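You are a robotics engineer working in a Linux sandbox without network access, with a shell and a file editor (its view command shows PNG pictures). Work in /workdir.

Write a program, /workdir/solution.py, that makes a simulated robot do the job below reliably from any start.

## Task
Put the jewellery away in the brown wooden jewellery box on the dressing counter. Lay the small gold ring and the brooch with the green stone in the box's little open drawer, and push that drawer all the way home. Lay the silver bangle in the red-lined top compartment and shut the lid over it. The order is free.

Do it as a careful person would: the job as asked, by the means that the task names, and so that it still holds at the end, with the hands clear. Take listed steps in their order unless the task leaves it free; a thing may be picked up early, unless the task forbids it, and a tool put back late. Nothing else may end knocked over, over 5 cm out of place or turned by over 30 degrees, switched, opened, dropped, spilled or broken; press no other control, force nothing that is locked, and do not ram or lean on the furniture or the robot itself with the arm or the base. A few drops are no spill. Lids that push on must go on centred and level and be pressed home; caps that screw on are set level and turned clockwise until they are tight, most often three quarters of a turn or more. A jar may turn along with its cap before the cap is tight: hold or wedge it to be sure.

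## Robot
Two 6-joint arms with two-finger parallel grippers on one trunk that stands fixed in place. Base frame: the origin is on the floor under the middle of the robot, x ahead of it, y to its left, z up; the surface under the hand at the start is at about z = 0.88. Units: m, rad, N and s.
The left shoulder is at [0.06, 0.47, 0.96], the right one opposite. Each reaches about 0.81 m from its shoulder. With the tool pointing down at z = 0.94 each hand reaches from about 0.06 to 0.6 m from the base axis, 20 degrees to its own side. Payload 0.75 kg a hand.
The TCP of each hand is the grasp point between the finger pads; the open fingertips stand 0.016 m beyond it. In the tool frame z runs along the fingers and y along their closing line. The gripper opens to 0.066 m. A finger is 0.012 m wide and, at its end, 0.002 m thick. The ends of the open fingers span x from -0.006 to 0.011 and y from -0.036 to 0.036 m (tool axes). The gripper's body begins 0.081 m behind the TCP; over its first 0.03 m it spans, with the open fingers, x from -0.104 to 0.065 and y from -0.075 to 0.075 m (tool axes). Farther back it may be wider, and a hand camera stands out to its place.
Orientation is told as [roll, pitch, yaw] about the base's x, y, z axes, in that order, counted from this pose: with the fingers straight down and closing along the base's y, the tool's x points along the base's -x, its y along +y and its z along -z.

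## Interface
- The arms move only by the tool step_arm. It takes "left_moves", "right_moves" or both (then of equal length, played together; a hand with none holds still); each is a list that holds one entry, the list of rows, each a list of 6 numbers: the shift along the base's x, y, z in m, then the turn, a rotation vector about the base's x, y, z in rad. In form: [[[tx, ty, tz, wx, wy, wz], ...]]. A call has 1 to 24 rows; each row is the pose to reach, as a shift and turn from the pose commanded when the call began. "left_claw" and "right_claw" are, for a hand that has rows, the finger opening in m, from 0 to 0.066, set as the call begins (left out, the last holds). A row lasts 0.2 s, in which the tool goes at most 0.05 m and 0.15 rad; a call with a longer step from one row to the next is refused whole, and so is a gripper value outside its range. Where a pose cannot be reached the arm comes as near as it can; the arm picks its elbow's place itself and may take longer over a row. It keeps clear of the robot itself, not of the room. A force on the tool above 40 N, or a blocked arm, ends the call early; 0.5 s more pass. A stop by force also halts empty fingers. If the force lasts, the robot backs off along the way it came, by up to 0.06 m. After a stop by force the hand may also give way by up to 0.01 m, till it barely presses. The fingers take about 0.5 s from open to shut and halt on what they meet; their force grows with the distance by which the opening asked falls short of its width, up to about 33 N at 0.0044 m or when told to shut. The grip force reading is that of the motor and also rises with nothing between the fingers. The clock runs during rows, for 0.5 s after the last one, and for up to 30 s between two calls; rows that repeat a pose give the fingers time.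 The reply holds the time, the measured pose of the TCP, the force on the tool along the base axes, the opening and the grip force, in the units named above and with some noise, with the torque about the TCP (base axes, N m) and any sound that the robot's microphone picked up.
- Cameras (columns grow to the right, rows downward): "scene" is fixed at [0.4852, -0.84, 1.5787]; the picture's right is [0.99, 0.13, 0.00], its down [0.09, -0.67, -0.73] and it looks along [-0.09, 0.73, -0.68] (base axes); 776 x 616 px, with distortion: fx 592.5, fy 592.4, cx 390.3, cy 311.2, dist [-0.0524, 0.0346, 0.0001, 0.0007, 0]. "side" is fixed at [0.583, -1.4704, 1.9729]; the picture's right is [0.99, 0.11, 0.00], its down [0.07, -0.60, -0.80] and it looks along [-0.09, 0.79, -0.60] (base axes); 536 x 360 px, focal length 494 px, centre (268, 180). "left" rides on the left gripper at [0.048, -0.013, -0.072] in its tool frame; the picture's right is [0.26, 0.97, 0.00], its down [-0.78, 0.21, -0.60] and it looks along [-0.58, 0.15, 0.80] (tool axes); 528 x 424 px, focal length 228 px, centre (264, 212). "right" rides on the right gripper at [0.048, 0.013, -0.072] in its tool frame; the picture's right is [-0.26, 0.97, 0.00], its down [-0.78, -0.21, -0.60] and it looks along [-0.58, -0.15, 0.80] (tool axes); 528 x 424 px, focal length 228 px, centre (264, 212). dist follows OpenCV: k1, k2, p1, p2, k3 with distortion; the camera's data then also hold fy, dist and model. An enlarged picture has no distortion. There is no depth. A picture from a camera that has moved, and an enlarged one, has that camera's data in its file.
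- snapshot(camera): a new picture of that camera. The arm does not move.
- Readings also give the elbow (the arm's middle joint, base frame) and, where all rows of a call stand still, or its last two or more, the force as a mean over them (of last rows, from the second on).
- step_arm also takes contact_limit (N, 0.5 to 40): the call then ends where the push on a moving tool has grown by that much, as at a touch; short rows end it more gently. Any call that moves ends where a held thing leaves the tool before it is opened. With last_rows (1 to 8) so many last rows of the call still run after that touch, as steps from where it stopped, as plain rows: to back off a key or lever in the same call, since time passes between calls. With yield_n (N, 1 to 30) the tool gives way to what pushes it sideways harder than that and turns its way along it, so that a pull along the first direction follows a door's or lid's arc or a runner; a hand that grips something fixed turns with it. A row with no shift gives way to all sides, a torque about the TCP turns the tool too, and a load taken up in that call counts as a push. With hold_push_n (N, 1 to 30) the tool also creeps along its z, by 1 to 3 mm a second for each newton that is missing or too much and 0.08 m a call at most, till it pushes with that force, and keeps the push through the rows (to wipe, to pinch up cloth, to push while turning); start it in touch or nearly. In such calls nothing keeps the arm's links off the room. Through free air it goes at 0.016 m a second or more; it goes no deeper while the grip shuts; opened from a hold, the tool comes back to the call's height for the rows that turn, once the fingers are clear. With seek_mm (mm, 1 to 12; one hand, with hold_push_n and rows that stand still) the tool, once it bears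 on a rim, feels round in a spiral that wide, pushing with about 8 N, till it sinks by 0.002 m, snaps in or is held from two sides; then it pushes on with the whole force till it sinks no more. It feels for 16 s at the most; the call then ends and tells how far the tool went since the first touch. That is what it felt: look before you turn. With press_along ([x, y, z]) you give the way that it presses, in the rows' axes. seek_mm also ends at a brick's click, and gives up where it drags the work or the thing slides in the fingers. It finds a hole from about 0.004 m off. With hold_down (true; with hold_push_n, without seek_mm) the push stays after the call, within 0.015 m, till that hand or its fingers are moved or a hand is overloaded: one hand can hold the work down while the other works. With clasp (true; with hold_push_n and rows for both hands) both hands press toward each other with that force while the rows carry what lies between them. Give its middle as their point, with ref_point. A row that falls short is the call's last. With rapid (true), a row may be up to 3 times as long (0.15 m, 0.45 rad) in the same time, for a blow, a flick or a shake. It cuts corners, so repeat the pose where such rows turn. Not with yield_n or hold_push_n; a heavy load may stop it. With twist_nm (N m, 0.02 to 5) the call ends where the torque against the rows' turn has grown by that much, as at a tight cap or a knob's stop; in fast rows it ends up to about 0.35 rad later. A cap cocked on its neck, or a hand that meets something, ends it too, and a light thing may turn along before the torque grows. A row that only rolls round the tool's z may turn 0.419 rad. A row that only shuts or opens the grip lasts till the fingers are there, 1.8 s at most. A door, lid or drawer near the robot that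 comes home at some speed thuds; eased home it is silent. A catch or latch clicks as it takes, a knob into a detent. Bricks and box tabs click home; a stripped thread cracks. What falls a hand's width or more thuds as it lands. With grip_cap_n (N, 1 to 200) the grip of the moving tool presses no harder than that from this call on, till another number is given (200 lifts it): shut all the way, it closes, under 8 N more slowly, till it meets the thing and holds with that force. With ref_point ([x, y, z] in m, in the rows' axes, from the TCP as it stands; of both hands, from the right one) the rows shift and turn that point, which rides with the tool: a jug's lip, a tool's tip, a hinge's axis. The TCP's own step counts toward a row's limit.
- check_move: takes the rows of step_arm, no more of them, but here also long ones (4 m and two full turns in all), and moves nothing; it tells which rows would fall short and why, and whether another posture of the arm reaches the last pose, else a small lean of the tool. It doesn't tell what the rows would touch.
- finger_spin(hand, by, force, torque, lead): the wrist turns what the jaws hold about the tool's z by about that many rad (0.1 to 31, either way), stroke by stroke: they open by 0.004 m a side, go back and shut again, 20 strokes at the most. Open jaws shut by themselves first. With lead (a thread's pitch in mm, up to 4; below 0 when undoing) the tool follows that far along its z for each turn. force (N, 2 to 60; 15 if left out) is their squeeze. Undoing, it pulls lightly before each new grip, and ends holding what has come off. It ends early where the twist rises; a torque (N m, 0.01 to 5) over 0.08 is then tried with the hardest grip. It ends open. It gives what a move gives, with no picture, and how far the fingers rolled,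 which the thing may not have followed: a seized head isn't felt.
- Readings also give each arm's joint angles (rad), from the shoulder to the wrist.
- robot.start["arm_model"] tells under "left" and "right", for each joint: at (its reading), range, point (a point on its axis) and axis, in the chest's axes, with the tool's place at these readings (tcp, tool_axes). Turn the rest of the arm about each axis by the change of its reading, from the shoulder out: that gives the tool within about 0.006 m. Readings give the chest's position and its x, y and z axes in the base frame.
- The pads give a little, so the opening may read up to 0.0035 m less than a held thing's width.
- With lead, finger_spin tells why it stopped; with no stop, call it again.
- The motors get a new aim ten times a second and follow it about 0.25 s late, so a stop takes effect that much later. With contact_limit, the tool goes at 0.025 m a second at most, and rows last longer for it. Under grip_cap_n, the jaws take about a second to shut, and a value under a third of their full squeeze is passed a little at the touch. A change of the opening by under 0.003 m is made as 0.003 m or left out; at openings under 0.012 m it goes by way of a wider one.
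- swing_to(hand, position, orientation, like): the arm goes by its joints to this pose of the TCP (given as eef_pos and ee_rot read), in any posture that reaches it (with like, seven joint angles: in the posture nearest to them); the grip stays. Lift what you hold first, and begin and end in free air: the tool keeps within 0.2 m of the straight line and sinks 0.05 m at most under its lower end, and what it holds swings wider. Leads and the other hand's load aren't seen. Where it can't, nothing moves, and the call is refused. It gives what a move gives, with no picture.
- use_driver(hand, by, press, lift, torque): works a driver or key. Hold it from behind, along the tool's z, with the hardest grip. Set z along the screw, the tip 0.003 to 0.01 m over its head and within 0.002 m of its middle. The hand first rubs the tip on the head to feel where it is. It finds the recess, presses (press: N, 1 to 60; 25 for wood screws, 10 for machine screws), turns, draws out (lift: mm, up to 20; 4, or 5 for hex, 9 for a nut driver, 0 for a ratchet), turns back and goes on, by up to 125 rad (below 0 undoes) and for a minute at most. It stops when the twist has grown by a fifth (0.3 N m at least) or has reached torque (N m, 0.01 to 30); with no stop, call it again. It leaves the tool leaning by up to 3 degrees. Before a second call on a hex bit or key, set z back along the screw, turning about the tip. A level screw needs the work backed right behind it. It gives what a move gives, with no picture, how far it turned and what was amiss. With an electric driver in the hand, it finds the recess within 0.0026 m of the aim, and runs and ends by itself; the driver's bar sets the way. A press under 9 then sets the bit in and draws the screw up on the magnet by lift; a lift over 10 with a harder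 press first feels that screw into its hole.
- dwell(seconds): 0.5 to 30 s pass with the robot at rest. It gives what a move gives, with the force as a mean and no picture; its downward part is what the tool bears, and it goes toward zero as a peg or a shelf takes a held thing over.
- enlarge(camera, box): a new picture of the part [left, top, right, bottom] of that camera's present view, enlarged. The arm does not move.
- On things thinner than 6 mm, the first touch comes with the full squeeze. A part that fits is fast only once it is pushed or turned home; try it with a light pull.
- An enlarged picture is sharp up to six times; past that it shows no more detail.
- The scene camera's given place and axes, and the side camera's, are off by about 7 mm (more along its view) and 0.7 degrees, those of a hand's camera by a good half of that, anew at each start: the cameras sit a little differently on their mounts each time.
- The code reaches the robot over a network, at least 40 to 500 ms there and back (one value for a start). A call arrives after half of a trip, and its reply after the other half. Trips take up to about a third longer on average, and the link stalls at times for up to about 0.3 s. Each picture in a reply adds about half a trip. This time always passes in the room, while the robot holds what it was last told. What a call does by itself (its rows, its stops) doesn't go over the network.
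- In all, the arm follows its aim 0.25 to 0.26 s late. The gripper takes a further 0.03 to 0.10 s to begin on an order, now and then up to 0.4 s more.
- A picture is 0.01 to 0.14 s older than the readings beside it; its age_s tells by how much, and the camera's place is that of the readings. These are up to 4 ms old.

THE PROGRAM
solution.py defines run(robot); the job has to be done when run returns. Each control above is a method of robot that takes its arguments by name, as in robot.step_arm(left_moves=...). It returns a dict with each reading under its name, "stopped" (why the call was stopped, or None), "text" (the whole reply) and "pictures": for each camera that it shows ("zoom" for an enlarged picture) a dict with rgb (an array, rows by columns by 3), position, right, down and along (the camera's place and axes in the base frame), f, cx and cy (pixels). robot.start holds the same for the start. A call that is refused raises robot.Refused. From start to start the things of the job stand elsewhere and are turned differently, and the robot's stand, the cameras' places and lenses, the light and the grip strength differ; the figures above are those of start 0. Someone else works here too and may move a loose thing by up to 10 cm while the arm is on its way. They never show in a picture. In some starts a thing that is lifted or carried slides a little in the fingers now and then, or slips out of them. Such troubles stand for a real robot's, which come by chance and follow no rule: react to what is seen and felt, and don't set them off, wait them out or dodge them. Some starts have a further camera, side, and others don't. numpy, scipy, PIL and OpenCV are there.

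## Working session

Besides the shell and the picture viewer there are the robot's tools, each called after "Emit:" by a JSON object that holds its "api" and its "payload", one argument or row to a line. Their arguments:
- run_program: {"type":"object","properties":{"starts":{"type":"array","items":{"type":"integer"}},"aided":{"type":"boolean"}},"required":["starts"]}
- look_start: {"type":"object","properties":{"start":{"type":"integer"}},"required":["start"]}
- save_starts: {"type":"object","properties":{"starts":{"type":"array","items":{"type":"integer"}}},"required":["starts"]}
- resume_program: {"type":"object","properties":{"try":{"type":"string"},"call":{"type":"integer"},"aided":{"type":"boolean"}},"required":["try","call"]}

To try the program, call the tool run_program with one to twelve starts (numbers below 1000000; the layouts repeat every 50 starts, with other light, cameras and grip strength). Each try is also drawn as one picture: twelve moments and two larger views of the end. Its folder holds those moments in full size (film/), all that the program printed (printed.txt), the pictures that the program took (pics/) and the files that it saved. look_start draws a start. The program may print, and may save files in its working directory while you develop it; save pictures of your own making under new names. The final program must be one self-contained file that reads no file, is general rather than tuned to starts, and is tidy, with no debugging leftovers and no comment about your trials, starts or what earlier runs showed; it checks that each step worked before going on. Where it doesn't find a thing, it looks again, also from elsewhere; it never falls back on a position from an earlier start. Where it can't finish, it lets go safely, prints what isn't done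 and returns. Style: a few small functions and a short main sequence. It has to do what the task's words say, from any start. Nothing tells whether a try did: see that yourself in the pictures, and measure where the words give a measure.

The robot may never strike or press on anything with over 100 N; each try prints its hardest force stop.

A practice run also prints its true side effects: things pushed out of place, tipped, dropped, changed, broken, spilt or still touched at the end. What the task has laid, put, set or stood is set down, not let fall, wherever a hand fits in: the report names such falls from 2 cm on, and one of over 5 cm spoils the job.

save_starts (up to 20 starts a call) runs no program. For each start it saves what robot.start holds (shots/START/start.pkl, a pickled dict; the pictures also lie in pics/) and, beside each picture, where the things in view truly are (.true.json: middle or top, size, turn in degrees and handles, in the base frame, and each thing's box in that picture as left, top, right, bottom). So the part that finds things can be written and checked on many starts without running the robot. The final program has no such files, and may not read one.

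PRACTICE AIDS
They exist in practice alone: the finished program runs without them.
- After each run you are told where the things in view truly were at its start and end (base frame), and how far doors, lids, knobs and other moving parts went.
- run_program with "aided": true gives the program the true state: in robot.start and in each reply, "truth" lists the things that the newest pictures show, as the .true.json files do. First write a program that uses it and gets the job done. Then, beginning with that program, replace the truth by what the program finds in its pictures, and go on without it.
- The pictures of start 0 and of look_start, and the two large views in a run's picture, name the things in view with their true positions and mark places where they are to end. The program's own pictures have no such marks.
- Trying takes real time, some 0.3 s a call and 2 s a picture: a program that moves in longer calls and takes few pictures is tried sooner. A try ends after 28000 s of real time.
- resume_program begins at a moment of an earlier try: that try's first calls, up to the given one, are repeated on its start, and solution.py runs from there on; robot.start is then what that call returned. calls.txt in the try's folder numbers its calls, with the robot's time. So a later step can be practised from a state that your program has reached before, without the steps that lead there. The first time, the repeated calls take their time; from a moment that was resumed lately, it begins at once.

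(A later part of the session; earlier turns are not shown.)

View /workdir/v/a.png

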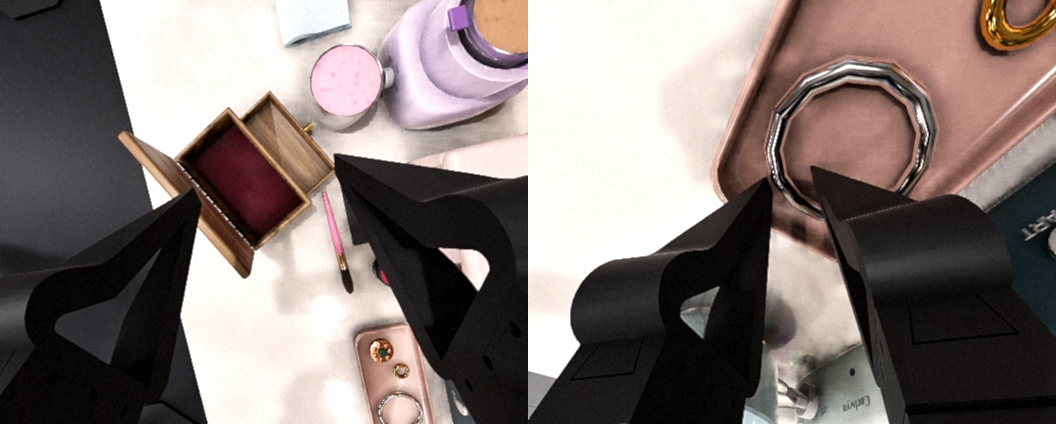

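```bash
cd /workdir && ls && wc -l src/*.py && cat src/10_head.py src/20_pictures.py src/30_box.py
```

```text
__pycache__
boxfit0.py
build.sh
data
data_runs.pk
data_shots.pk
det.py
det2.py
det3.py
det4.py
dev.py
devsol.py
ds.py
dv.py
e1.py
e2.py
e3.py
e4.py
e5.py
e6.py
e7.py
e8.py
e9.py
ed.py
exp.py
m.py
mont.py
o1.txt
o2.txt
pics
resume.txt
runs
shots
sol.py
solution.py
src
src_v1
src_v2
src_v3
src_v4
start0
summ.py
t1.py
t10.py
t11.py
t12.py
t13.py
t14.py
t15.py
t16.py
t17.py
t18.py
t19.py
t2.py
t20.py
t21.py
t22.py
t23.py
t24.py
t25.py
t26.py
t27.py
t28.py
t29.py
t3.py
t30.py
t31.py
t32.py
t33.py
t4.py
t5.py
t6.py
t7.py
t8.py
t9.py
tracer.py
v
vis0.py
xlib.py
   51 src/10_head.py
   99 src/20_pictures.py
  243 src/30_box.py
  100 src/40_pieces.py
  270 src/50_arm.py
   78 src/60_room.py
  194 src/70_plan.py
  251 src/80_steps.py
  197 src/90_main.py
 1483 total
"""Put the jewellery away: ring and brooch into the drawer, bangle into the top, both shut.

The fixed camera finds the box, the pieces and the clutter. Each hand then learns where it truly is
by fitting a model of the box to its own camera's pictures. Hand poses and paths are chosen by a
search for reach and clearance. A piece goes to the left hand by way of the counter where the right
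one cannot reach into the box.

Poses are (p, R): the point between the fingertips and the tool's axes. The box's own frame has its
origin on the counter under its middle, x toward its front and z up.
"""
from copy import copy
from dataclasses import astuple, dataclass, replace
from functools import partial

import cv2
import numpy as np
from scipy import ndimage, signal
from scipy.spatial.transform import Rotation

COUNTER = 0.88
UP = np.array([0.0, 0.0, 1.0])


class Trouble(Exception):
    """A step did not work; the main sequence looks afresh and tries again."""


def turn(vector):
    """Rotation matrices of rotation vectors."""
    vector = np.asarray(vector, float)
    return Rotation.from_rotvec(vector.reshape(-1, 3)).as_matrix().reshape(vector.shape + (3,))


def about(axis, angle):
    """Rotation matrices about the x (0), y (1) or z (2) axis."""
    return turn(np.multiply.outer(angle, np.eye(3)[axis]))


def norm(vector):
    return np.linalg.norm(vector, axis=-1)


def grid(*axes):
    """All combinations of the values, one to a row."""
    return np.stack(np.meshgrid(*axes, indexing="ij"), -1).reshape(-1, len(axes))


def circle(count):
    """Level unit vectors all round."""
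    return about(2, np.arange(count) * 2 * np.pi / count)[:, :, 0]


# ---------------------------------------------------------------- pictures

@dataclass
class View:
    """A picture with its pinhole camera. Its layers are log brightness, log red/green, log green/blue."""
    layers: np.ndarray
    p: np.ndarray
    R: np.ndarray
    f: float
    centre: np.ndarray
    clear: np.ndarray

    def project(self, points):
        local = (points - self.p) @ self.R
        return self.centre + self.f * local[..., :2] / np.maximum(local[..., 2:], 1e-3)

    def rays(self, pixels):
        flat = (pixels - self.centre) / self.f
        return np.concatenate([flat, np.ones_like(flat[..., :1])], -1) @ self.R.T

    def sample(self, image, pixels, outside=0.0):
        """Values of an image at an array of pixels (rows, columns, 2)."""
        at = np.clip(pixels - 0.5, -9, 9999).astype(np.float32)
        return cv2.remap(image, at, None, cv2.INTER_LINEAR, borderValue=outside)

    def frame(self, middle, radius):
        """The part of the picture that shows a level circle: left, top, right, bottom."""
        pixels = self.project(middle + radius * circle(8))
        return np.clip(np.r_[pixels.min(0), pixels.max(0)], 0, self.clear.shape[::-1] * 2).astype(int).tolist()

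    def from_above(self, low, size, step):
        """The level plane through the corner low, indexed [x, y]: its layers and where it is seen."""
        cells = np.stack(np.meshgrid(*[np.arange(0, s, step) for s in size], [0.0], indexing="ij"), -1)
        pixels = self.project(low + cells[:, :, 0])
        shrink = self.f * step / norm(low + [size[0] / 2, size[1] / 2, 0] - self.p)
        layers = cv2.GaussianBlur(self.layers, (0, 0), max(0.35 * shrink, 0.3))
        return self.sample(layers, pixels), self.sample(self.clear, pixels) > 0.99


def whiteness(rgb):
    """The colour cast of a picture, from its bright parts that are not burnt out."""
    pixels = rgb[::3, ::3].reshape(-1, 3).astype(np.float32)
    pixels = pixels[(pixels.min(1) > 0.7 * pixels.max(1)) & (pixels.min(1) > 110) & (pixels.max(1) < 250)]
    return np.median(pixels / pixels.mean(1, keepdims=True), 0) if len(pixels) > 100 else np.ones(3, np.float32)


def make_view(picture, white=None):
    rgb, f, cx, cy = (picture[key] for key in ("rgb", "f", "cx", "cy"))
    if picture.get("dist") is not None:
        given, wanted = (np.array([[f, 0, cx - 0.5], [0, fy, cy - 0.5], [0, 0, 1]]) for fy in (picture["fy"], f))
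        rgb = cv2.undistort(rgb, given, np.array(picture["dist"]), None, wanted)
    white = whiteness(rgb) if white is None else white
    colour = cv2.GaussianBlur(rgb.astype(np.float32), (0, 0), 0.6) / white + 8
    logs = np.log(colour)
    layers = np.dstack([np.log(colour.mean(2)), logs[..., 0] - logs[..., 1], logs[..., 1] - logs[..., 2]])
    axes = Rotation.from_matrix(np.array([picture[key] for key in ("right", "down", "along")]).T).as_matrix()
    return View(layers, np.array(picture["position"], float), axes, f, np.array([cx, cy]),
                np.ones(rgb.shape[:2], np.float32))


def ramp(value, low, high):
    """0 at low, 1 at high."""
    return np.clip((value - low) / (high - low), 0, 1)


def strongest_steps(strength, offsets, reach):
    """For each row of edge strengths along a line: the place and height of its best peak near the middle."""
    rows = np.arange(len(strength))
    peak = np.clip((strength * np.exp(-0.5 * (offsets / reach) ** 2)).argmax(1), 1, len(offsets) - 2)
    before, top, after = (strength[rows, peak + k] for k in (-1, 0, 1))
    part = np.clip(0.5 * (before - after) / np.minimum(before - 2 * top + after, -1e-9), -0.5, 0.5)
    return offsets[peak] + part * (offsets[1] - offsets[0]), top


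def refine(state, spread, aim, find_edges, reaches):
    """Adjust a state so that model points fall on the edges found for them, as a Kalman update.

    aim(state, points) gives their pixels; find_edges(state, reach) gives the points, the edges' pixels
    and normals, and how many were looked for. Returns the state, its spread and the share that fit.
    """
    prior, firmness, count = state, np.linalg.inv(spread), len(state)
    for reach in reaches:
        points, pixels, normals, sought = find_edges(state, reach)
        if len(points) < 15:
            return prior, spread, 0.0
        noise = max(reach / 4, 0.8)
        for _ in range(3):
            miss = ((pixels - aim(state, points)) * normals).sum(1)
            slopes = np.array([(aim(state + 1e-5 * e, points) - aim(state, points)) for e in np.eye(count)])
            slopes = (slopes * normals).sum(2).T / 1e-5
            change = np.zeros(count)
            for width in (4, 2, 1, 1, 1):
                weights = 1 / (1 + ((miss - slopes @ change) / (width * noise)) ** 2) ** 2 / (4 * noise) ** 2
                total = firmness + slopes.T @ (slopes * weights[:, None])
                change = np.linalg.solve(total, slopes.T @ (weights * miss) + firmness @ (prior - state))
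            state = state + change
    return state, np.linalg.inv(total), (np.abs(miss - slopes @ change) < 1.5).sum() / sought


# ---------------------------------------------------------------- the box

WOOD, LINING = 1, 2
HINGE = np.array([-0.048, 0.0, 0.069])
DRAWER_FLOOR, TOP_FLOOR, LID_TOP, FRONT = 0.011, 0.039, 0.0775, 0.0485
DRAWER_OUT, KNOB, LID_UP = 0.06, 0.015, np.radians(85)
KNOB_END = np.array([FRONT + KNOB, 0, 0.02])
NARROWING = (20, 14, 9, 6, 4, 3)


@dataclass
class Box:
    """Where the box stands, how far its drawer is out and how far its lid is up."""
    x: float
    y: float
    yaw: float
    drawer: float = DRAWER_OUT
    lid: float = LID_UP

    @property
    def axes(self):
        return about(2, self.yaw)

    @property
    def covered(self):
        return self.lid < 0.1

    @property
    def state(self):
        return np.array(astuple(self))

    def within_stops(self):
        return replace(self, drawer=np.clip(self.drawer, 0, DRAWER_OUT), lid=np.clip(self.lid, 0, LID_UP))

    def variants(self):
        """The box with its drawer and lid in other states."""
        return [replace(self, drawer=out, lid=lid) for out, lid in grid(np.linspace(0, DRAWER_OUT, 5), [0, LID_UP])]

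    def world(self, local):
        return np.asarray(local) @ self.axes.T + [self.x, self.y, COUNTER]

    def local(self, points):
        return (points - np.array([self.x, self.y, COUNTER])) @ self.axes

    def parts(self):
        """Blocks as (middle, half size, axes, material): the two floors, the walls, the drawer, its knob, the lid."""
        def block(xs, ys, zs, material=WOOD, axes=np.eye(3), origin=0):
            low, high = np.array([xs, ys, zs]).T
            return self.world(origin + axes @ (low + high) / 2), (high - low) / 2, self.axes @ axes, material

        deep, wide, face, tray = (-0.048, 0.048), (-0.08, 0.08), FRONT + self.drawer, (-0.072, 0.072)
        return [block((-0.042, 0.042), (-0.074, 0.074), (0.03, TOP_FLOOR), LINING),
                block((0, face), tray, (0.007, DRAWER_FLOOR)),
                block(deep, wide, (0, 0.03)),
                block((-0.048, -0.042), wide, (0, 0.068)),
                block((0.042, 0.048), wide, (0.03, 0.068)),
                block(deep, (-0.08, -0.074), (0, 0.068)),
                block(deep, (0.074, 0.08), (0, 0.068)),
                block((face - 0.004, face), tray, (0.007, 0.032)),
                block((0, face), (-0.072, -0.068), (0.007, 0.032)),
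                block((0, face), (0.068, 0.072), (0.007, 0.032)),
                block((face, face + KNOB), (-0.004, 0.004), (0.016, 0.024)),
                block((0.0025, 0.1015), (-0.0795, 0.0795), (0.0005, 0.0085), WOOD, about(1, -self.lid), HINGE)]

    def cast(self, origin, rays):
        """Depth and material (0 for none) of what each ray meets first."""
        depth, materials = np.full(len(rays), np.inf), np.zeros(len(rays), int)
        for middle, half, axes, material in self.parts():
            start, pace = (origin - middle) @ axes, 1 / (rays @ axes + 1e-12)
            a, b = (-half - start) * pace, (half - start) * pace
            enter, leave = np.minimum(a, b).max(1), np.maximum(a, b).min(1)
            hit = (enter < leave) & (enter > 0) & (enter < depth)
            depth[hit], materials[hit] = enter[hit], material
        return depth, materials

    def height_under(self, point):
        """The height over the counter of the topmost surface at a place."""
        return max(0.3 - self.cast(np.r_[point[:2], COUNTER + 0.3], -UP[None])[0][0], 0.0)

    def distance(self, points):
        """Signed distance of points from the box. Where pieces may lie, it is taken to be somewhat lower."""
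        blocks = self.parts()[2:]
        if self.covered:
            blocks[-1] = self.world([0.0028, 0, 0.035]), np.array([0.0508, 0.08, 0.035]), self.axes, WOOD
        flat, best = points.reshape(-1, 3), np.full(points.size // 3, np.inf)
        near = norm(flat - self.world([0.02, 0, 0.06])) < 0.25
        close = flat[near].astype(np.float32)
        for middle, half, axes, _ in blocks:
            x, y, z = (np.abs((close - np.float32(middle)) @ np.float32(axes)) - np.float32(half)).T
            outside = np.sqrt(np.maximum(x, 0) ** 2 + np.maximum(y, 0) ** 2 + np.maximum(z, 0) ** 2)
            best[near] = np.minimum(best[near], outside + np.minimum(np.maximum(np.maximum(x, y), z), 0))
        return np.minimum(best, 0.1).reshape(points.shape[:-1])

    def outline(self, view):
        """Points where wood borders on something else in a view: the points, outward normals, parts."""
        points, ways, owners = [], [], []
        for number, (middle, half, axes, _) in enumerate(self.parts()):
            for k in np.flatnonzero(half > 0.0035):
                ends = [[-h, h] for h in half]
                ends[k] = np.linspace(-half[k], half[k], max(int(half[k] / 0.0015), 7))[1:-1]
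                points.append(middle + grid(*ends) @ axes.T)
                ways.append(np.tile(axes[:, k], (len(points[-1]), 1)))
                owners.append(np.full(len(points[-1]), number))
        points, ways, owners = (np.concatenate(a) for a in (points, ways, owners))
        pixels, depth = view.project(points), (points - view.p) @ view.R[:, 2]
        normals = (view.project(points + 1e-4 * ways) - pixels)[:, ::-1] * [1, -1]
        normals /= norm(normals)[:, None] + 1e-12
        (near_a, a), (near_b, b) = (self.cast(view.p, view.rays(pixels + s * normals)) for s in (0.03, -0.03))
        keep = ((a == WOOD) != (b == WOOD)) & (np.abs(np.minimum(near_a, near_b) - depth) < 0.001)
        return points[keep], (normals * np.where(a == WOOD, -1, 1)[:, None])[keep], owners[keep]


def wood_and_lining(view):
    _, red, yellow = np.moveaxis(view.layers, 2, 0)
    lining = ramp(red - 1.5 * yellow, 0.2, 0.45) * ramp(view.layers[..., 0], 4.9, 4.7)
    return ramp(yellow, 0.08, 0.3) * ramp(red, 0.05, 0.18) * (1 - lining), lining


def box_edges(view, box, wood, reach):
    """Search across the box's outline for the wood's edge: points, their parts, pixels, normals, number sought."""
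    points, normals, owners = box.outline(view)
    if not len(points):
        return points, owners, normals, normals, 1
    offsets = np.arange(-reach - 2, reach + 2.1, 0.5)
    pixels = view.project(points)
    lines = pixels[:, None] + offsets[:, None] * normals[:, None]
    clear = view.sample(view.clear, lines) > 0.99
    strength = -ndimage.gaussian_filter1d(view.sample(wood, lines), 2, order=1, axis=1)
    if reach < 7:
        slope = ndimage.gaussian_filter1d(view.sample(np.exp(view.layers[..., 0]), lines), 1.5, order=1, axis=1)
        strength = np.where(ndimage.maximum_filter1d(strength, 5, axis=1) > 0.02, strength + np.abs(slope) / 60, 0)
    shift, height = strongest_steps(strength * clear, offsets, reach)
    sought = clear[:, len(offsets) // 2]
    good = sought & (height > 0.035)
    return points[good], owners[good], (pixels + shift[:, None] * normals)[good], normals[good], max(sought.sum(), 1)


def match_box(view, box, wood, lining, reach):
    """Slide the box's picture over a view by up to reach pixels: the best score and that shift."""
    corners = view.project(np.array([m + (grid(*[[-1, 1]] * 3) * h) @ a.T for m, h, a, _ in box.parts()]))
    limit = np.array(wood.shape[::-1])
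    low, high = np.clip(corners.min((0, 1)), -20, limit), np.clip(corners.max((0, 1)), 0, limit + 20)
    step = max((high - low).max() / 45, 1.0)
    count = int(reach / step) + 1
    xs, ys = (np.arange(low[k] - (count + 4) * step, high[k] + (count + 4) * step, step) for k in (0, 1))
    pixels = np.dstack(np.meshgrid(xs, ys))
    inner = pixels[count:-count, count:-count]
    material = box.cast(view.p, view.rays(inner.reshape(-1, 2)))[1].reshape(inner.shape[:2])
    rim = ndimage.binary_dilation(material > 0, iterations=3) & (material == 0)
    score = 0
    for image, kind in ((wood, WOOD), (lining, LINING)):
        seen = view.sample(cv2.GaussianBlur((image - 0.3) * view.clear, (0, 0), step / 2), pixels)
        pattern = np.where(material == kind, 1.0, np.where((material > 0) | rim, -0.5, 0.0))
        score = score + cv2.matchTemplate(seen, pattern.astype(np.float32), cv2.TM_CCORR)
    row, column = np.unravel_index(score.argmax(), score.shape)
    return score.max() / max((material > 0).sum(), 1), (np.array([column, row]) - count) * step


def overlap(view, box):
    """How well the box's wood and lining agree with the colours in a view, 0 to 1."""
    left, top, right, bottom = view.frame(box.world([0.02, 0, 0.07]), 0.15)
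    pixels = np.dstack(np.meshgrid(np.linspace(left, right, 80), np.linspace(top, bottom, 80)))
    material = box.cast(view.p, view.rays(pixels.reshape(-1, 2)))[1].reshape(80, 80)
    seen = np.array([view.sample(image, pixels) for image in wood_and_lining(view)])
    due, clear = np.array([material == WOOD, material == LINING]), view.sample(view.clear, pixels)
    return (np.minimum(seen, due) * clear).sum() / max((np.maximum(seen, due) * clear).sum(), 1)


def slide(view, box, shift):
    """The box moved over the counter so that its picture shifts by so many pixels."""
    middle = box.world([0, 0, 0.05])
    ray = view.rays(view.project(middle) + shift)
    x, y, _ = view.p + ray * (middle[2] - view.p[2]) / ray[2]
    return replace(box, x=x, y=y)


def search_box(view, like, swing):
    """The rough pose of the box anywhere in a view: turned by up to swing against like, with its drawer and lid."""
    wood, lining = wood_and_lining(view)
    low, step = np.array([0.12, -0.6, COUNTER + 0.05]), 0.005
    above = replace(view, layers=np.dstack([wood, lining, wood]).astype(np.float32)).from_above(low, (0.5, 1.2), step)[0]
    heat = cv2.GaussianBlur(above[..., 0] + 3 * above[..., 1], (0, 0), 8)
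    peaks = np.argwhere((heat == ndimage.maximum_filter(heat, 21)) & (heat > 0.5 * heat.max()))
    best = (-1, like)
    for cell in sorted(peaks, key=lambda c: -heat[tuple(c)])[:3]:
        x, y = low[:2] + cell * step
        for yaw in like.yaw + np.linspace(-swing, swing, 2 * int(swing / 0.2) + 1):
            box = replace(like, x=x, y=y, yaw=yaw)
            score, shift = match_box(view, box, wood, lining, 0.07 * view.f / norm(box.world(0 * UP) - view.p))
            if score > best[0]:
                best = (score, slide(view, box, shift))
    return best[1]


def fit_outline(unpack, state, spread, reaches):
    """Fit a state, of which unpack makes a box and a view, to the box's outline in that view.

    The longest reaches slide the box's whole picture. Returns what refine does.
    """
    wood, lining = wood_and_lining(unpack(state)[1])

    def find_edges(state, reach):
        box, view = unpack(state)
        if reach > 30:
            points, _, owners = box.outline(view)
            pixels = view.project(points) + match_box(view, box, wood, lining, reach)[1]
            edges = pixels, np.eye(2)[np.arange(len(points)) % 2], len(points)
        else:
            points, owners, *edges = box_edges(view, box, wood, reach)
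        middles, _, axes, _ = map(np.array, zip(*box.parts()))
        return np.c_[np.einsum("ni,nij->nj", points - middles[owners], axes[owners]), owners], *edges

    def aim(state, points):
        box, view = unpack(state)
        middles, _, axes, _ = map(np.array, zip(*box.parts()))
        owners = points[:, 3].astype(int)
        return view.project(middles[owners] + np.einsum("nij,nj->ni", axes[owners], points[:, :3]))

    return refine(state, spread, aim, find_edges, reaches)


def fit_box(view, box):
    """Fit the box to a fixed camera's view, which may be a little off itself. Also gives the share that fits."""
    anchor = box.world([0, 0, 0.05])

    def unpack(state):
        swing = turn(state[5:8])
        return Box(*state[:5]), replace(view, R=swing @ view.R, p=anchor + (1 + state[8]) * swing @ (view.p - anchor))

    spread = np.diag(np.array([0.02, 0.02, 0.2, 0.002, 0.02, 0.008, 0.008, 1e-4, 0.008]) ** 2)
    state, _, share = fit_outline(unpack, np.r_[box.state, 0, 0, 0, 0], spread, NARROWING)
    return Box(*state[:5]).within_stops(), share


def drawer_by_knob(view, box):
    """How far a drawer that is nearly home stands out, as told by the end of its brass knob."""
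    outs = np.arange(-0.006, 0.016, 0.00025)
    spots = box.world(KNOB_END + grid(outs, np.linspace(-0.005, 0.005, 9), [0])).reshape(len(outs), -1, 3)
    brass = ramp(view.sample(view.layers[..., 1] + view.layers[..., 2], view.project(spots)), 0.1, 0.5).mean(1)
    end = outs[ndimage.gaussian_filter1d(np.minimum(brass, 0.5), 3, order=1, mode="nearest").argmin()]
    ahead, *others = box.local(view.p) - KNOB_END
    return end - 0.004 * abs(ahead) / norm(others)
```

```bash
cd /workdir && cat src/40_pieces.py src/50_arm.py src/60_room.py
```

```text
# ---------------------------------------------------------------- the pieces

@dataclass(frozen=True)
class Kind:
    """A piece's sizes: outer radius, half height, width where it is gripped, grip point's way from the middle."""
    name: str
    radius: float
    half: float
    width: float
    offset: float

    def fits(self, opening):
        """Whether the shut fingers may have this piece between them."""
        return 0.8 * self.width - 0.002 < opening < self.width + 0.003


RING = Kind("ring", 0.0125, 0.003, 0.025, 0.0)
BROOCH = Kind("brooch", 0.0175, 0.003, 0.035, 0.0)
BANGLE = Kind("bangle", 0.0365, 0.0045, 0.009, 0.032)


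def likeness(kind, layers, seen, step):
    """For each cell of a view from above, 0 to 1: how much it looks like the middle of that piece.

    A piece is told by edges that run round it at its radii, given here in mm, and by its colours.
    """
    layers = cv2.GaussianBlur(layers * np.float32([0.5, 1, 1]), (0, 0), 0.0006 / step)
    seen = ndimage.binary_erosion(seen, iterations=2).astype(np.float32)
    along, across = np.gradient(layers, step * 1000, axis=(0, 1))
    power = (along ** 2 + across ** 2).sum(2)
    grain = ((along + 1j * across) ** 2).sum(2) / (power + 0.02 ** 2)
    light, red, yellow, busy = *np.moveaxis(layers, 2, 0), np.log(np.sqrt(power) + 0.015)
    count = int((kind.radius + 0.008) / step)
    ticks = np.arange(-count, count + 1) * step * 1000
    offsets = ticks[:, None] + 1j * ticks

    def mean(image, inner, outer, twist=0):
        band = ramp(np.minimum(np.abs(offsets) - inner, outer - np.abs(offsets)), -0.5, 0.5)
        total = signal.fftconvolve(image * seen, band * np.exp(-1j * twist * np.angle(offsets)), "same").real
        return total / np.maximum(signal.fftconvolve(seen, band, "same"), band.sum() / 2.5)

    def roundness(*radii):
        return (mean(grain, *radii, 2) + 2 * mean(grain ** 2 / (np.abs(grain) + 1e-6), *radii, 4)) / 3

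    if kind is RING:
        gold = mean(yellow, 7, 12)
        marks = [ramp(0.7 * roundness(10.5, 13) + 0.3 * roundness(5, 7.5), 0.12, 0.5),
                 ramp(gold, 0.1, 0.22),
                 ramp(gold - mean(yellow, 14.5, 18), -0.15, 0.15),
                 ramp(gold - mean(yellow, 0, 4), -0.3, -0.05),
                 ramp(mean(red, 7, 12) - mean(red, 0, 4), 0.55, 0.3),
                 ramp(mean(busy, 6, 13) - mean(busy, 15.5, 20), 0.2, 0.9)]
    elif kind is BROOCH:
        copper, stone, around = mean(red, 9, 16), mean(red, 0, 4.5), mean(busy, 20.5, 25)
        face = (ramp(copper - stone, 0.05, 0.25) * ramp(stone, 0.25, 0.1) * ramp(mean(yellow, 0, 4.5), 0, 0.12)
                * ramp(mean(busy, 8, 18) - around, 0.2, 0.7))
        back = (ramp(mean(red, 0, 14), 0.1, 0.22) * ramp(mean(yellow, 0, 14), 0.12, 0.25)
                * ramp(mean(busy, 15.5, 18.5) - np.maximum(around, mean(busy, 5, 13) - 0.3), 0.2, 0.7))
        marks = [ramp(roundness(16, 18.5), 0.1, 0.45), ramp(copper, 0.03, 0.15), np.maximum(face, 0.8 * back)]
    else:
        marks = [ramp(np.minimum(roundness(27.5, 31), roundness(33, 36)), 0.15, 0.65),
                 ramp(np.abs(mean(red, 29, 35)) + np.abs(mean(yellow, 29, 35)), 0.8, 0.55),
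                 ramp(norm(np.dstack([mean(c, 12, 25) - mean(c, 39, 44) for c in (light, red, yellow)])), 1.2, 0.3) / 2 + 0.5]
    return np.prod(marks, 0)


def spot_piece(view, kind, middle, reach, step=0.001):
    """The likeliest places of a piece within reach (x, y) of a point, at its height: [(score, place), ...]."""
    half = np.asarray(reach) + kind.radius + np.array([0.006, 0.006])
    low = middle - np.r_[half, 0]
    score = cv2.GaussianBlur(likeness(kind, *view.from_above(low, 2 * half, step), step), (0, 0), 0.0008 / step)
    found = []
    for cell in np.argwhere((score == ndimage.maximum_filter(score, int(0.03 / step))) & (score > 0.05)):
        near = tuple(slice(max(c - int(0.005 / step), 0), c + int(0.005 / step) + 1) for c in cell)
        exact = ndimage.center_of_mass(np.maximum(score[near] - 0.75 * score[tuple(cell)], 0))
        found.append((float(score[tuple(cell)]), low + step * np.r_[exact[0] + near[0].start, exact[1] + near[1].start, 0]))
    return sorted(found, key=lambda pair: -pair[0])


def snags(view, kind, place, ways):
    """For each level direction from a piece, the cost of what lies where a finger would come down."""
    step, half = 0.001, np.array([0.06, 0.06, 0.0])
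    layers, seen = view.from_above(place - half + kind.half * UP, 2 * half[:2], step)
    busy = np.where(seen, ramp(edginess(cv2.GaussianBlur(layers, (0, 0), 1)), 0.015, 0.06), 0.3)
    out, aside = grid(kind.radius + np.arange(0.004, 0.0131, 0.001), np.arange(-0.007, 0.0071, 0.001)).T
    spots = half + ways[:, None] * out[:, None] + np.cross(UP, ways)[:, None] * aside[:, None]
    return 8 * ndimage.map_coordinates(busy, np.moveaxis(spots[..., :2] / step, -1, 0), order=1).mean(1)


@dataclass
class Load:
    """A piece in the hand: its middle and its axes in the tool's axes."""
    kind: Kind
    middle: np.ndarray
    axes: np.ndarray

    def rim(self):
        return self.middle + self.kind.radius * circle(16) @ self.axes.T


# ---------------------------------------------------------------- the arms

UPPER_ARM, FOREARM = 0.30585, 0.3
TIP = np.array([0.0028, 0.0, 0.0155])
HAND = TIP + [0, 0, 0.1998]
DOWN = np.diag([-1.0, 1.0, -1.0])
FLANGE = about(1, np.pi / 2)
LOWEST = np.array([-2.0, -0.7, 0.4, -1.9, 0.35, -2.85])
HIGHEST = np.array([2.0, 1.35, 2.2, 1.9, 2.05, 2.85])
# A joint rests short of its aim by its sag, and by its slack against the way it last went.
SAG = np.array([0, -0.021, -0.0055, 0, -0.0015, 0])
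SLACK = np.array([0.002, 0.0175, 0.008, 0.0025, 0.003, 0.003])
SHOULDER_FRICTION = 4.5
OPEN = 0.066
# Sections of a finger: way back from its tip, least and greatest x, inner and outer face from the pad.
FINGER = np.array([[0.0, -0.005, 0.005, 0.0, 0.0016],
                   [0.02, -0.012, 0.012, 0.002, 0.010],
                   [0.035, -0.018, 0.017, 0.003, 0.017],
                   [0.05, -0.024, 0.022, 0.0045, 0.022],
                   [0.068, -0.031, 0.027, 0.006, 0.026],
                   [0.085, -0.031, 0.027, 0.0, 0.026]])


def forward(q):
    """Elbow, wrist and tip as seen from the shoulder, and the tool's axes, for joint angles."""
    upper = about(2, q[..., 0]) @ about(1, q[..., 1])
    fore = upper @ about(1, q[..., 2] - np.pi / 2)
    R = fore @ about(0, q[..., 3]) @ about(1, q[..., 4]) @ about(0, q[..., 5]) @ FLANGE
    elbow = UPPER_ARM * upper[..., 2]
    wrist = elbow + FOREARM * fore[..., 0]
    return elbow, wrist, wrist + R @ HAND, R


def point_arm(point, link):
    """The first three joints' angles that bring the end of a link on the elbow, given in the forearm's axes, to a point.

    Where that is out of reach, the link lines up with the upper arm.
    """
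    (x, y, z), (ahead, aside, above) = np.moveaxis(point, -1, 0), np.moveaxis(link, -1, 0)
    out, length = np.sqrt(np.maximum(x * x + y * y - aside ** 2, 0)), np.hypot(ahead, above)
    bend = np.arccos(np.clip((out ** 2 + z * z - UPPER_ARM ** 2 - length ** 2) / (2 * UPPER_ARM * length), -1, 1))
    rise = np.arctan2(z, out) + np.arctan2(length * np.sin(bend), UPPER_ARM + length * np.cos(bend))
    return np.arctan2(y, x) - np.arctan2(aside, out), np.pi / 2 - rise, bend + np.arctan2(above, ahead)


def inverse(p, R):
    """Joint angles for a pose as seen from the shoulder."""
    waist, shoulder, elbow = point_arm(p - R @ HAND, np.array([FOREARM, 0, 0]))
    M = about(1, np.pi / 2 - shoulder - elbow) @ about(2, -waist) @ R @ FLANGE.T
    return np.stack([waist, shoulder, elbow, np.arctan2(M[..., 1, 0], -M[..., 2, 0]),
                     np.arccos(np.clip(M[..., 0, 0], -1, 1)), np.arctan2(M[..., 0, 1], M[..., 0, 2])], -1)


def stiff_wristed(p, wrist):
    """Joint angles that bring the tip to p, as seen from the shoulder, with given angles of the wrist's three joints."""
    hand = about(0, wrist[..., 0]) @ about(1, wrist[..., 1]) @ about(0, wrist[..., 2]) @ FLANGE @ HAND
    return np.stack(np.broadcast_arrays(*point_arm(p, hand + [FOREARM, 0, 0]), *np.moveaxis(wrist, -1, 0)), -1)


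def finger_points(opening, pitch):
    """Points on the corners of both fingers, from the tip, in the tool's axes: (2, n, 3)."""
    back = np.linspace(0, FINGER[-1, 0], int(FINGER[-1, 0] / pitch) + 1)
    least, most, inner, outer = (np.interp(back, FINGER[:, 0], column) for column in FINGER.T[1:])
    one = np.concatenate([np.c_[x, y + opening / 2, -back] for x in (least, most) for y in (inner, outer)])
    return np.array([one, one * [1, -1, 1]])


def hand_balls(opening, pitch):
    """Balls that make up a hand: their middles, from the tip, in the tool's axes, and their radii."""
    fingers = finger_points(opening, pitch).reshape(-1, 3)
    groups = [(fingers, 0.0),
              (grid([-0.012, 0.008], np.linspace(-0.064, 0.064, 9), [-0.102]), 0.016),
              (grid([-0.022, 0.018], [-0.03, 0, 0.03], [-0.102]), 0.017),
              (grid([0.051], [-0.012, 0.012], [-0.098]), 0.017),
              (grid([-0.075, -0.098], [-0.011, 0.011], [-0.115, -0.138]), 0.019),
              (grid([0.0], [0.0], [-0.14, -0.175, -0.215]), 0.042)]
    return np.concatenate([g for g, _ in groups]), np.concatenate([np.full(len(g), r) for g, r in groups])


class Arm:
    """One arm. Its joint angles q and its base are the true ones, as far as the pictures have told them."""

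    def __init__(self, robot, name):
        self.robot, self.name = robot, name
        self.side = 1 if name == "left" else -1
        self.shoulder = np.array([0.06, 0.47 * self.side, 0.96])
        self.rest = np.array([0.9 * self.side, -0.35, 1.6, 0, 1.75, 0])
        self.error = np.zeros(9)
        self.spread = np.diag(np.r_[0.025, 0.02, 0.02, 0.06, 0.06, 0.06, 0.012, 0.012, 0.004] ** 2)
        self.lag, self.way = SAG, np.zeros(6)
        self.read(robot.start)
        self.aim, self.load, self.other, self.knows_box = self.reading, None, None, False
        self.lens_given = np.array([0.0483, -0.0125 * self.side, -0.0729]) - TIP
        self.lens_axes = about(2, -0.2593 * self.side) @ about(1, -0.6397) @ about(2, np.pi / 2)
        self.lens, self.lens_spread = self.lens_given, np.eye(3) * 0.004 ** 2
        self.white = whiteness(robot.start["pictures"][name]["rgb"])
        self.find_lens(make_view(robot.start["pictures"][name], self.white))

    @property
    def q(self):
        return self.reading + self.error[:6]

    @property
    def base(self):
        return self.shoulder + self.error[6:]

    @property
    def parked(self):
        return norm(self.q - self.rest) < 0.3

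    def pose(self, q=None):
        _, _, p, R = forward(self.q if q is None else q)
        return self.base + p, R

    def joints(self, p, R):
        return inverse(p - self.base, R)

    def balls(self, q, opening, pitch):
        """Balls that make up the hand, its load and the forearm: their middles, radii and the margins they need."""
        elbow, wrist, p, R = forward(q)
        hand, radii = hand_balls(opening, pitch)
        if self.load:
            hand, radii = np.r_[hand, self.load.rim()], np.r_[radii, 0 * self.load.rim()[:, 0]]
        margins = np.r_[np.clip(0.006 - 0.08 * hand[:, 2], 0.006, 0.02), np.full(8, 0.02)]
        forearm = wrist[..., None, :] + np.linspace(0.12, 1, 8)[:, None] * (elbow - wrist)[..., None, :]
        hand = p[..., None, :] + hand @ np.swapaxes(R, -1, -2)
        return self.base + np.concatenate([hand, forearm], -2), np.r_[radii, np.full(8, 0.04)], margins

    def read(self, reply):
        """Take in the readings. The bearing is the downward push, as told by the shoulder's torque beyond its friction."""
        R = Rotation.from_euler("xyz", reply[self.name + "_ee_rot"]).as_matrix() @ DOWN
        self.reading = inverse(reply[self.name + "_eef_pos"] + R @ TIP - self.shoulder, R)
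        self.opening = reply[self.name + "_gripper_width"]
        lever = reply[self.name + "_eef_pos"] - self.shoulder
        moment = np.cross(lever, reply[self.name + "_contact_force"]) + reply[self.name + "_torque"]
        self.bearing = (-moment @ about(2, self.reading[0])[:, 1] - SHOULDER_FRICTION) / norm(lever[:2])

    def reset_aim(self):
        """Command the present pose outright, so that the rows to come count from a known one."""
        self.aim = self.reading + self.lag
        _, _, p, R = forward(self.aim)
        self.read(self.robot.swing_to(hand=self.name, position=(self.shoulder + p - R @ TIP).tolist(),
                                      orientation=Rotation.from_matrix(R @ DOWN).as_euler("xyz").tolist()))

    def send(self, aims, **options):
        """Command joint angles, one set to a row."""
        for first in range(0, len(aims), 24):
            _, _, p, R = forward(np.r_[[self.aim], aims[first:first + 24]])
            p = p - R @ TIP
            rows = np.c_[p[1:] - p[0], Rotation.from_matrix(R[1:] @ R[0].T).as_rotvec()]
            reply = self.robot.step_arm(**{self.name + "_moves": [rows.tolist()]}, **options)
            self.aim = aims[first:first + 24][-1]
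            self.read(reply)
            if reply["stopped"]:
                self.aim, self.way = self.reading, np.zeros(6)
                raise Trouble(f"the {self.name} arm was stopped: {reply['stopped']}")

    def move(self, path, speed=1.0, learn=True):
        """Follow joint angles. The aim leads each joint by its friction and by the lag seen so far."""
        here, mark, aims = self.q, self.q, [self.aim]
        for q in path:
            moved = np.abs(q - mark) > 0.003
            self.way, mark = np.where(moved, np.sign(q - mark), self.way), np.where(moved, q, mark)
            lead = self.lag + SLACK * self.way - self.error[:6]
            aims.extend(np.linspace(here, q, 8) + lead)
            here = q
        _, _, p, R = forward(np.array(aims))
        turns = Rotation.from_matrix(R[1:] @ np.swapaxes(R[:-1], 1, 2)).magnitude()
        clock = np.r_[0, np.cumsum(np.maximum(norm(np.diff(p, axis=0)) / 0.045, turns / 0.14))] / speed
        ticks = np.linspace(0, clock[-1], int(clock[-1]) + 2)[1:]
        self.send(np.array([np.interp(ticks, clock, joint) for joint in np.transpose(aims)]).T)
        if norm(self.pose()[0] - self.pose(here)[0]) > 0.03:
            self.reset_aim()
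            raise Trouble(f"the {self.name} arm fell short")
        if learn and self.bearing < 0:
            self.lag = np.clip(self.lag + 0.5 * (here - self.q), SAG - 0.025, SAG + 0.025)

    def go(self, p, R, within=0.003, tries=4):
        """Go a short way to a pose and correct until the tip is within so much of it, or rests on something."""
        for _ in range(tries):
            self.move([self.joints(p, R)], 0.4)
            miss = norm((self.pose()[0] - p) * [1, 1, 0.6])
            if self.bearing > 0 and miss > 0.007:
                raise Trouble(f"something is in the {self.name} hand's way")
            if self.bearing > 0 or miss < within:
                break

    def lift(self, height):
        p, R = self.pose()
        self.move([np.clip(self.joints(p + height * UP, R), LOWEST - 0.1, HIGHEST + 0.1)], 0.4, learn=False)

    def grip(self, opening):
        self.send(np.array([self.aim] * 2), **{self.name + "_claw": opening})

    def place_view(self, view, error):
        """A view of the hand camera put where it is for a given error of the readings."""
        _, _, p, R = forward(self.reading + error[:6])
        return replace(view, p=self.shoulder + error[6:] + p + R @ self.lens, R=R @ self.lens_axes)

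    def look(self, frame=None):
        """A view from the hand camera, or an enlarged part of it, with the fingers blanked out."""
        reply = self.robot.enlarge(camera=self.name, box=frame) if frame else self.robot.snapshot(camera=self.name)
        view = make_view(reply["pictures"]["zoom" if frame else self.name], self.white)
        R = view.R @ self.lens_axes.T
        self.reading = inverse(view.p - R @ self.lens_given - self.shoulder, R)
        if not frame and self.opening > OPEN - 0.002 and np.trace(self.lens_spread) > 0.0007 ** 2:
            self.find_lens(view)
        on_hand = replace(view, p=self.lens, R=self.lens_axes)
        for finger in finger_points(self.opening, 0.017):
            hull = cv2.convexHull(on_hand.project(finger).astype(np.int32))
            cv2.fillConvexPoly(view.clear, hull, 0)
            cv2.polylines(view.clear, [hull], True, 0, int(view.f / 30))
        return self.place_view(view, self.error)

    def find_lens(self, view):
        """Learn where the camera sits on the hand from the edges of the dark, empty fingers."""
        corners = np.array([[-0.0135, 0.0023, -0.0255], [-0.0049, 0, 0], [0.0049, 0, 0], [0.0049, 0.0015, 0],
                            [0.0093, 0.0102, -0.0205]]) + [0, self.opening / 2, 0]
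        lines = np.array([np.linspace(corners[a], corners[b], 16)[2:-2] for a, b in ((0, 1), (1, 2), (3, 4))])
        lines = np.concatenate([lines, lines[:, ::-1] * [1, -1, 1]])
        light = np.exp(view.layers[..., 0])

        def aim(lens, points):
            return replace(view, p=lens, R=self.lens_axes).project(points)

        def find_edges(lens, reach):
            pixels = aim(lens, lines)
            normals = np.gradient(pixels, axis=1)[..., ::-1].reshape(-1, 2) * [1, -1]
            normals /= norm(normals)[:, None]
            pixels, offsets = pixels.reshape(-1, 2), np.arange(-reach - 2, reach + 2.1, 0.5)
            values = view.sample(light, pixels[:, None] + offsets[:, None] * normals[:, None])
            dark = ndimage.minimum_filter1d(values, 11, axis=1) < 65
            shift, height = strongest_steps(ndimage.gaussian_filter1d(values, 1.5, order=1, axis=1) * dark, offsets, reach)
            good = height > 6
            return lines.reshape(-1, 3)[good], (pixels + shift[:, None] * normals)[good], normals[good], len(good)

        lens, spread, share = refine(self.lens, self.lens_spread, aim, find_edges, (24, 14, 8, 4, 3))
        if share > 0.6:
            self.error[6:] -= self.knows_box * self.pose()[1] @ (lens - self.lens)
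            self.lens, self.lens_spread = lens, spread

    def see_box(self, view, box, others=()):
        """Fit the box to a view, and learn the error of the readings from it.

        Where it fits badly, it may be in one of the other states, or have been shifted, or its lid may have fallen.
        """
        def unpack(state):
            return Box(*state[9:]), self.place_view(view, state[:9])

        def fit(box, play, reaches, doubt):
            spread = np.diag(np.r_[np.full(6, 0.004), np.full(3, 0.0015), play] ** 2)
            spread[:9, :9] += self.spread
            state, spread, share = fit_outline(unpack, np.r_[self.error, box.state], spread, reaches)
            return share - doubt, state, spread

        def best(fits):
            return max(fits, key=lambda fit: fit[0])

        tight, loose, wide = [0.002, 0.002, 0.02, 0.004, 0.02], [0.03, 0.03, 0.15, 0.01, 0.1], (80,) + NARROWING
        fits = [fit(box, tight, NARROWING if self.knows_box else wide, 0)]
        if fits[0][0] < 0.8:
            fits += [fit(other, tight, NARROWING, 0.05) for other in others]
        if best(fits)[0] < 0.7:
            fits += [fit(guess, loose, wide, 0.12) for guess in (box, *(others or [replace(box, lid=0.0)]))]
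        share, state, spread = best(fits)
        if share < 0.4:
            raise Trouble(f"the {self.name} hand does not see the box where it was")
        self.error, self.spread, self.knows_box = state[:9], spread[:9, :9], True
        return Box(*state[9:]).within_stops()

# ---------------------------------------------------------------- the room

MAP_LOW, MAP_SIZE, MAP_STEP = np.array([0.1, -0.8, COUNTER]), (0.7, 1.6, 0.4), 0.007


def edginess(layers):
    """How sharply the colour changes at each cell."""
    steps = np.stack(np.gradient(layers * np.float32([0.5, 1, 1]), axis=(0, 1)), -1)
    return np.sqrt((steps ** 2).sum((2, 3)))


def free_strip(view, box, cells):
    """The bare strip along the counter's front: its front edge, and its back edge for each column of cells."""
    layers = cv2.GaussianBlur(view.layers, (0, 0), 0.8)
    rough = (edginess(layers) > 0.055) | (norm(layers[..., 1:]) > 0.12) | (layers[..., 0] < 4.3)
    pixels = view.project(cells)
    boxed = (box.cast(view.p, (cells - view.p).reshape(-1, 3))[1] > 0).reshape(cells.shape[:2])
    seen = (view.sample(view.clear, pixels) > 0.99) & ~ndimage.binary_dilation(boxed, iterations=3)
    rough = seen & (view.sample(cv2.GaussianBlur(rough.astype(np.float32), (0, 0), 1.5), pixels) > 0.3)
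    xs = cells[:, 0, 0]
    light = (np.exp(view.sample(layers[..., 0], pixels)) * seen).sum(1) / np.maximum(seen.sum(1), 1)
    front = xs[np.argmax(ndimage.gaussian_filter1d(light, 2, order=1) * (xs < box.x) * (xs > box.x - 0.22))]
    labels, _ = ndimage.label(ndimage.binary_closing(rough & (xs > front + 0.04)[:, None], iterations=2))
    reach = np.array(ndimage.maximum(cells[..., 0], labels, np.arange(labels.max() + 1)))
    things = (labels > 0) & (reach[labels] > front + 0.24)
    back = np.where(things.any(0), xs[things.argmax(0)], np.inf)
    usual = np.median(back[np.isfinite(back)])
    return front, np.minimum(back, np.where(seen[np.searchsorted(xs, usual) + 3], usual + 0.04, usual))


class Room:
    """What a hand must keep clear of: the box, the counter, the things behind its bare front strip, the other arm.

    Those things are taken to rise toward the wall, but to be flat round a piece that lies in view.
    """

    def __init__(self, view, box):
        self.box, self.balls = box, []
        cells = MAP_LOW + grid(*[np.arange(0, s, MAP_STEP) for s in MAP_SIZE[:2]], [0.0])
        self.cells = cells.reshape(len(np.arange(0, MAP_SIZE[0], MAP_STEP)), -1, 3)
        self.front, back = free_strip(view, box, self.cells)
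        depth = ndimage.distance_transform_edt(self.cells[..., 0] >= back) * MAP_STEP
        self.height = np.interp(depth, [0, MAP_STEP, 0.09, 0.12, 0.16, 0.25], [0, 0.05, 0.06, 0.115, 0.125, 0.3])
        self.flatten({})

    def flatten(self, pieces):
        for kind, place in pieces.items():
            self.height[norm(self.cells[..., :2] - place[:2]) < kind.radius + 0.035] = 0
        solid = self.height[..., None] > np.arange(0, MAP_SIZE[2], MAP_STEP)
        self.field = np.float32(ndimage.distance_transform_edt(~solid) - ndimage.distance_transform_edt(solid)) * MAP_STEP

    def clutter(self, points):
        """Signed distance of points from the things at the back."""
        return ndimage.map_coordinates(self.field, np.moveaxis((points - MAP_LOW) / MAP_STEP, -1, 0), order=1, mode="nearest")

    def distance(self, points):
        least = np.minimum(np.minimum(self.box.distance(points), self.clutter(points) + 0.008), points[..., 2] - COUNTER + 0.008)
        for middle, radius in self.balls:
            least = np.minimum(least, norm(points - middle) - radius)
        return least

    def exposure(self, points):
        """The cost of having a piece at points near the counter's edge."""
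        return (np.maximum(self.front + 0.12 - points[..., 0], 0) / 0.04) ** 2

    def having(self, box):
        """The same room with the box in another state."""
        other = copy(self)
        other.box = box
        return other

    def shared_with(self, arm, postures):
        """The same room with an arm in it, standing in any of the postures."""
        other = copy(self)
        points, radii, margins = arm.balls(postures, arm.opening, 0.04)
        other.balls = [ball for row in points for ball in zip(row, radii + margins + 0.01)]
        return other
```

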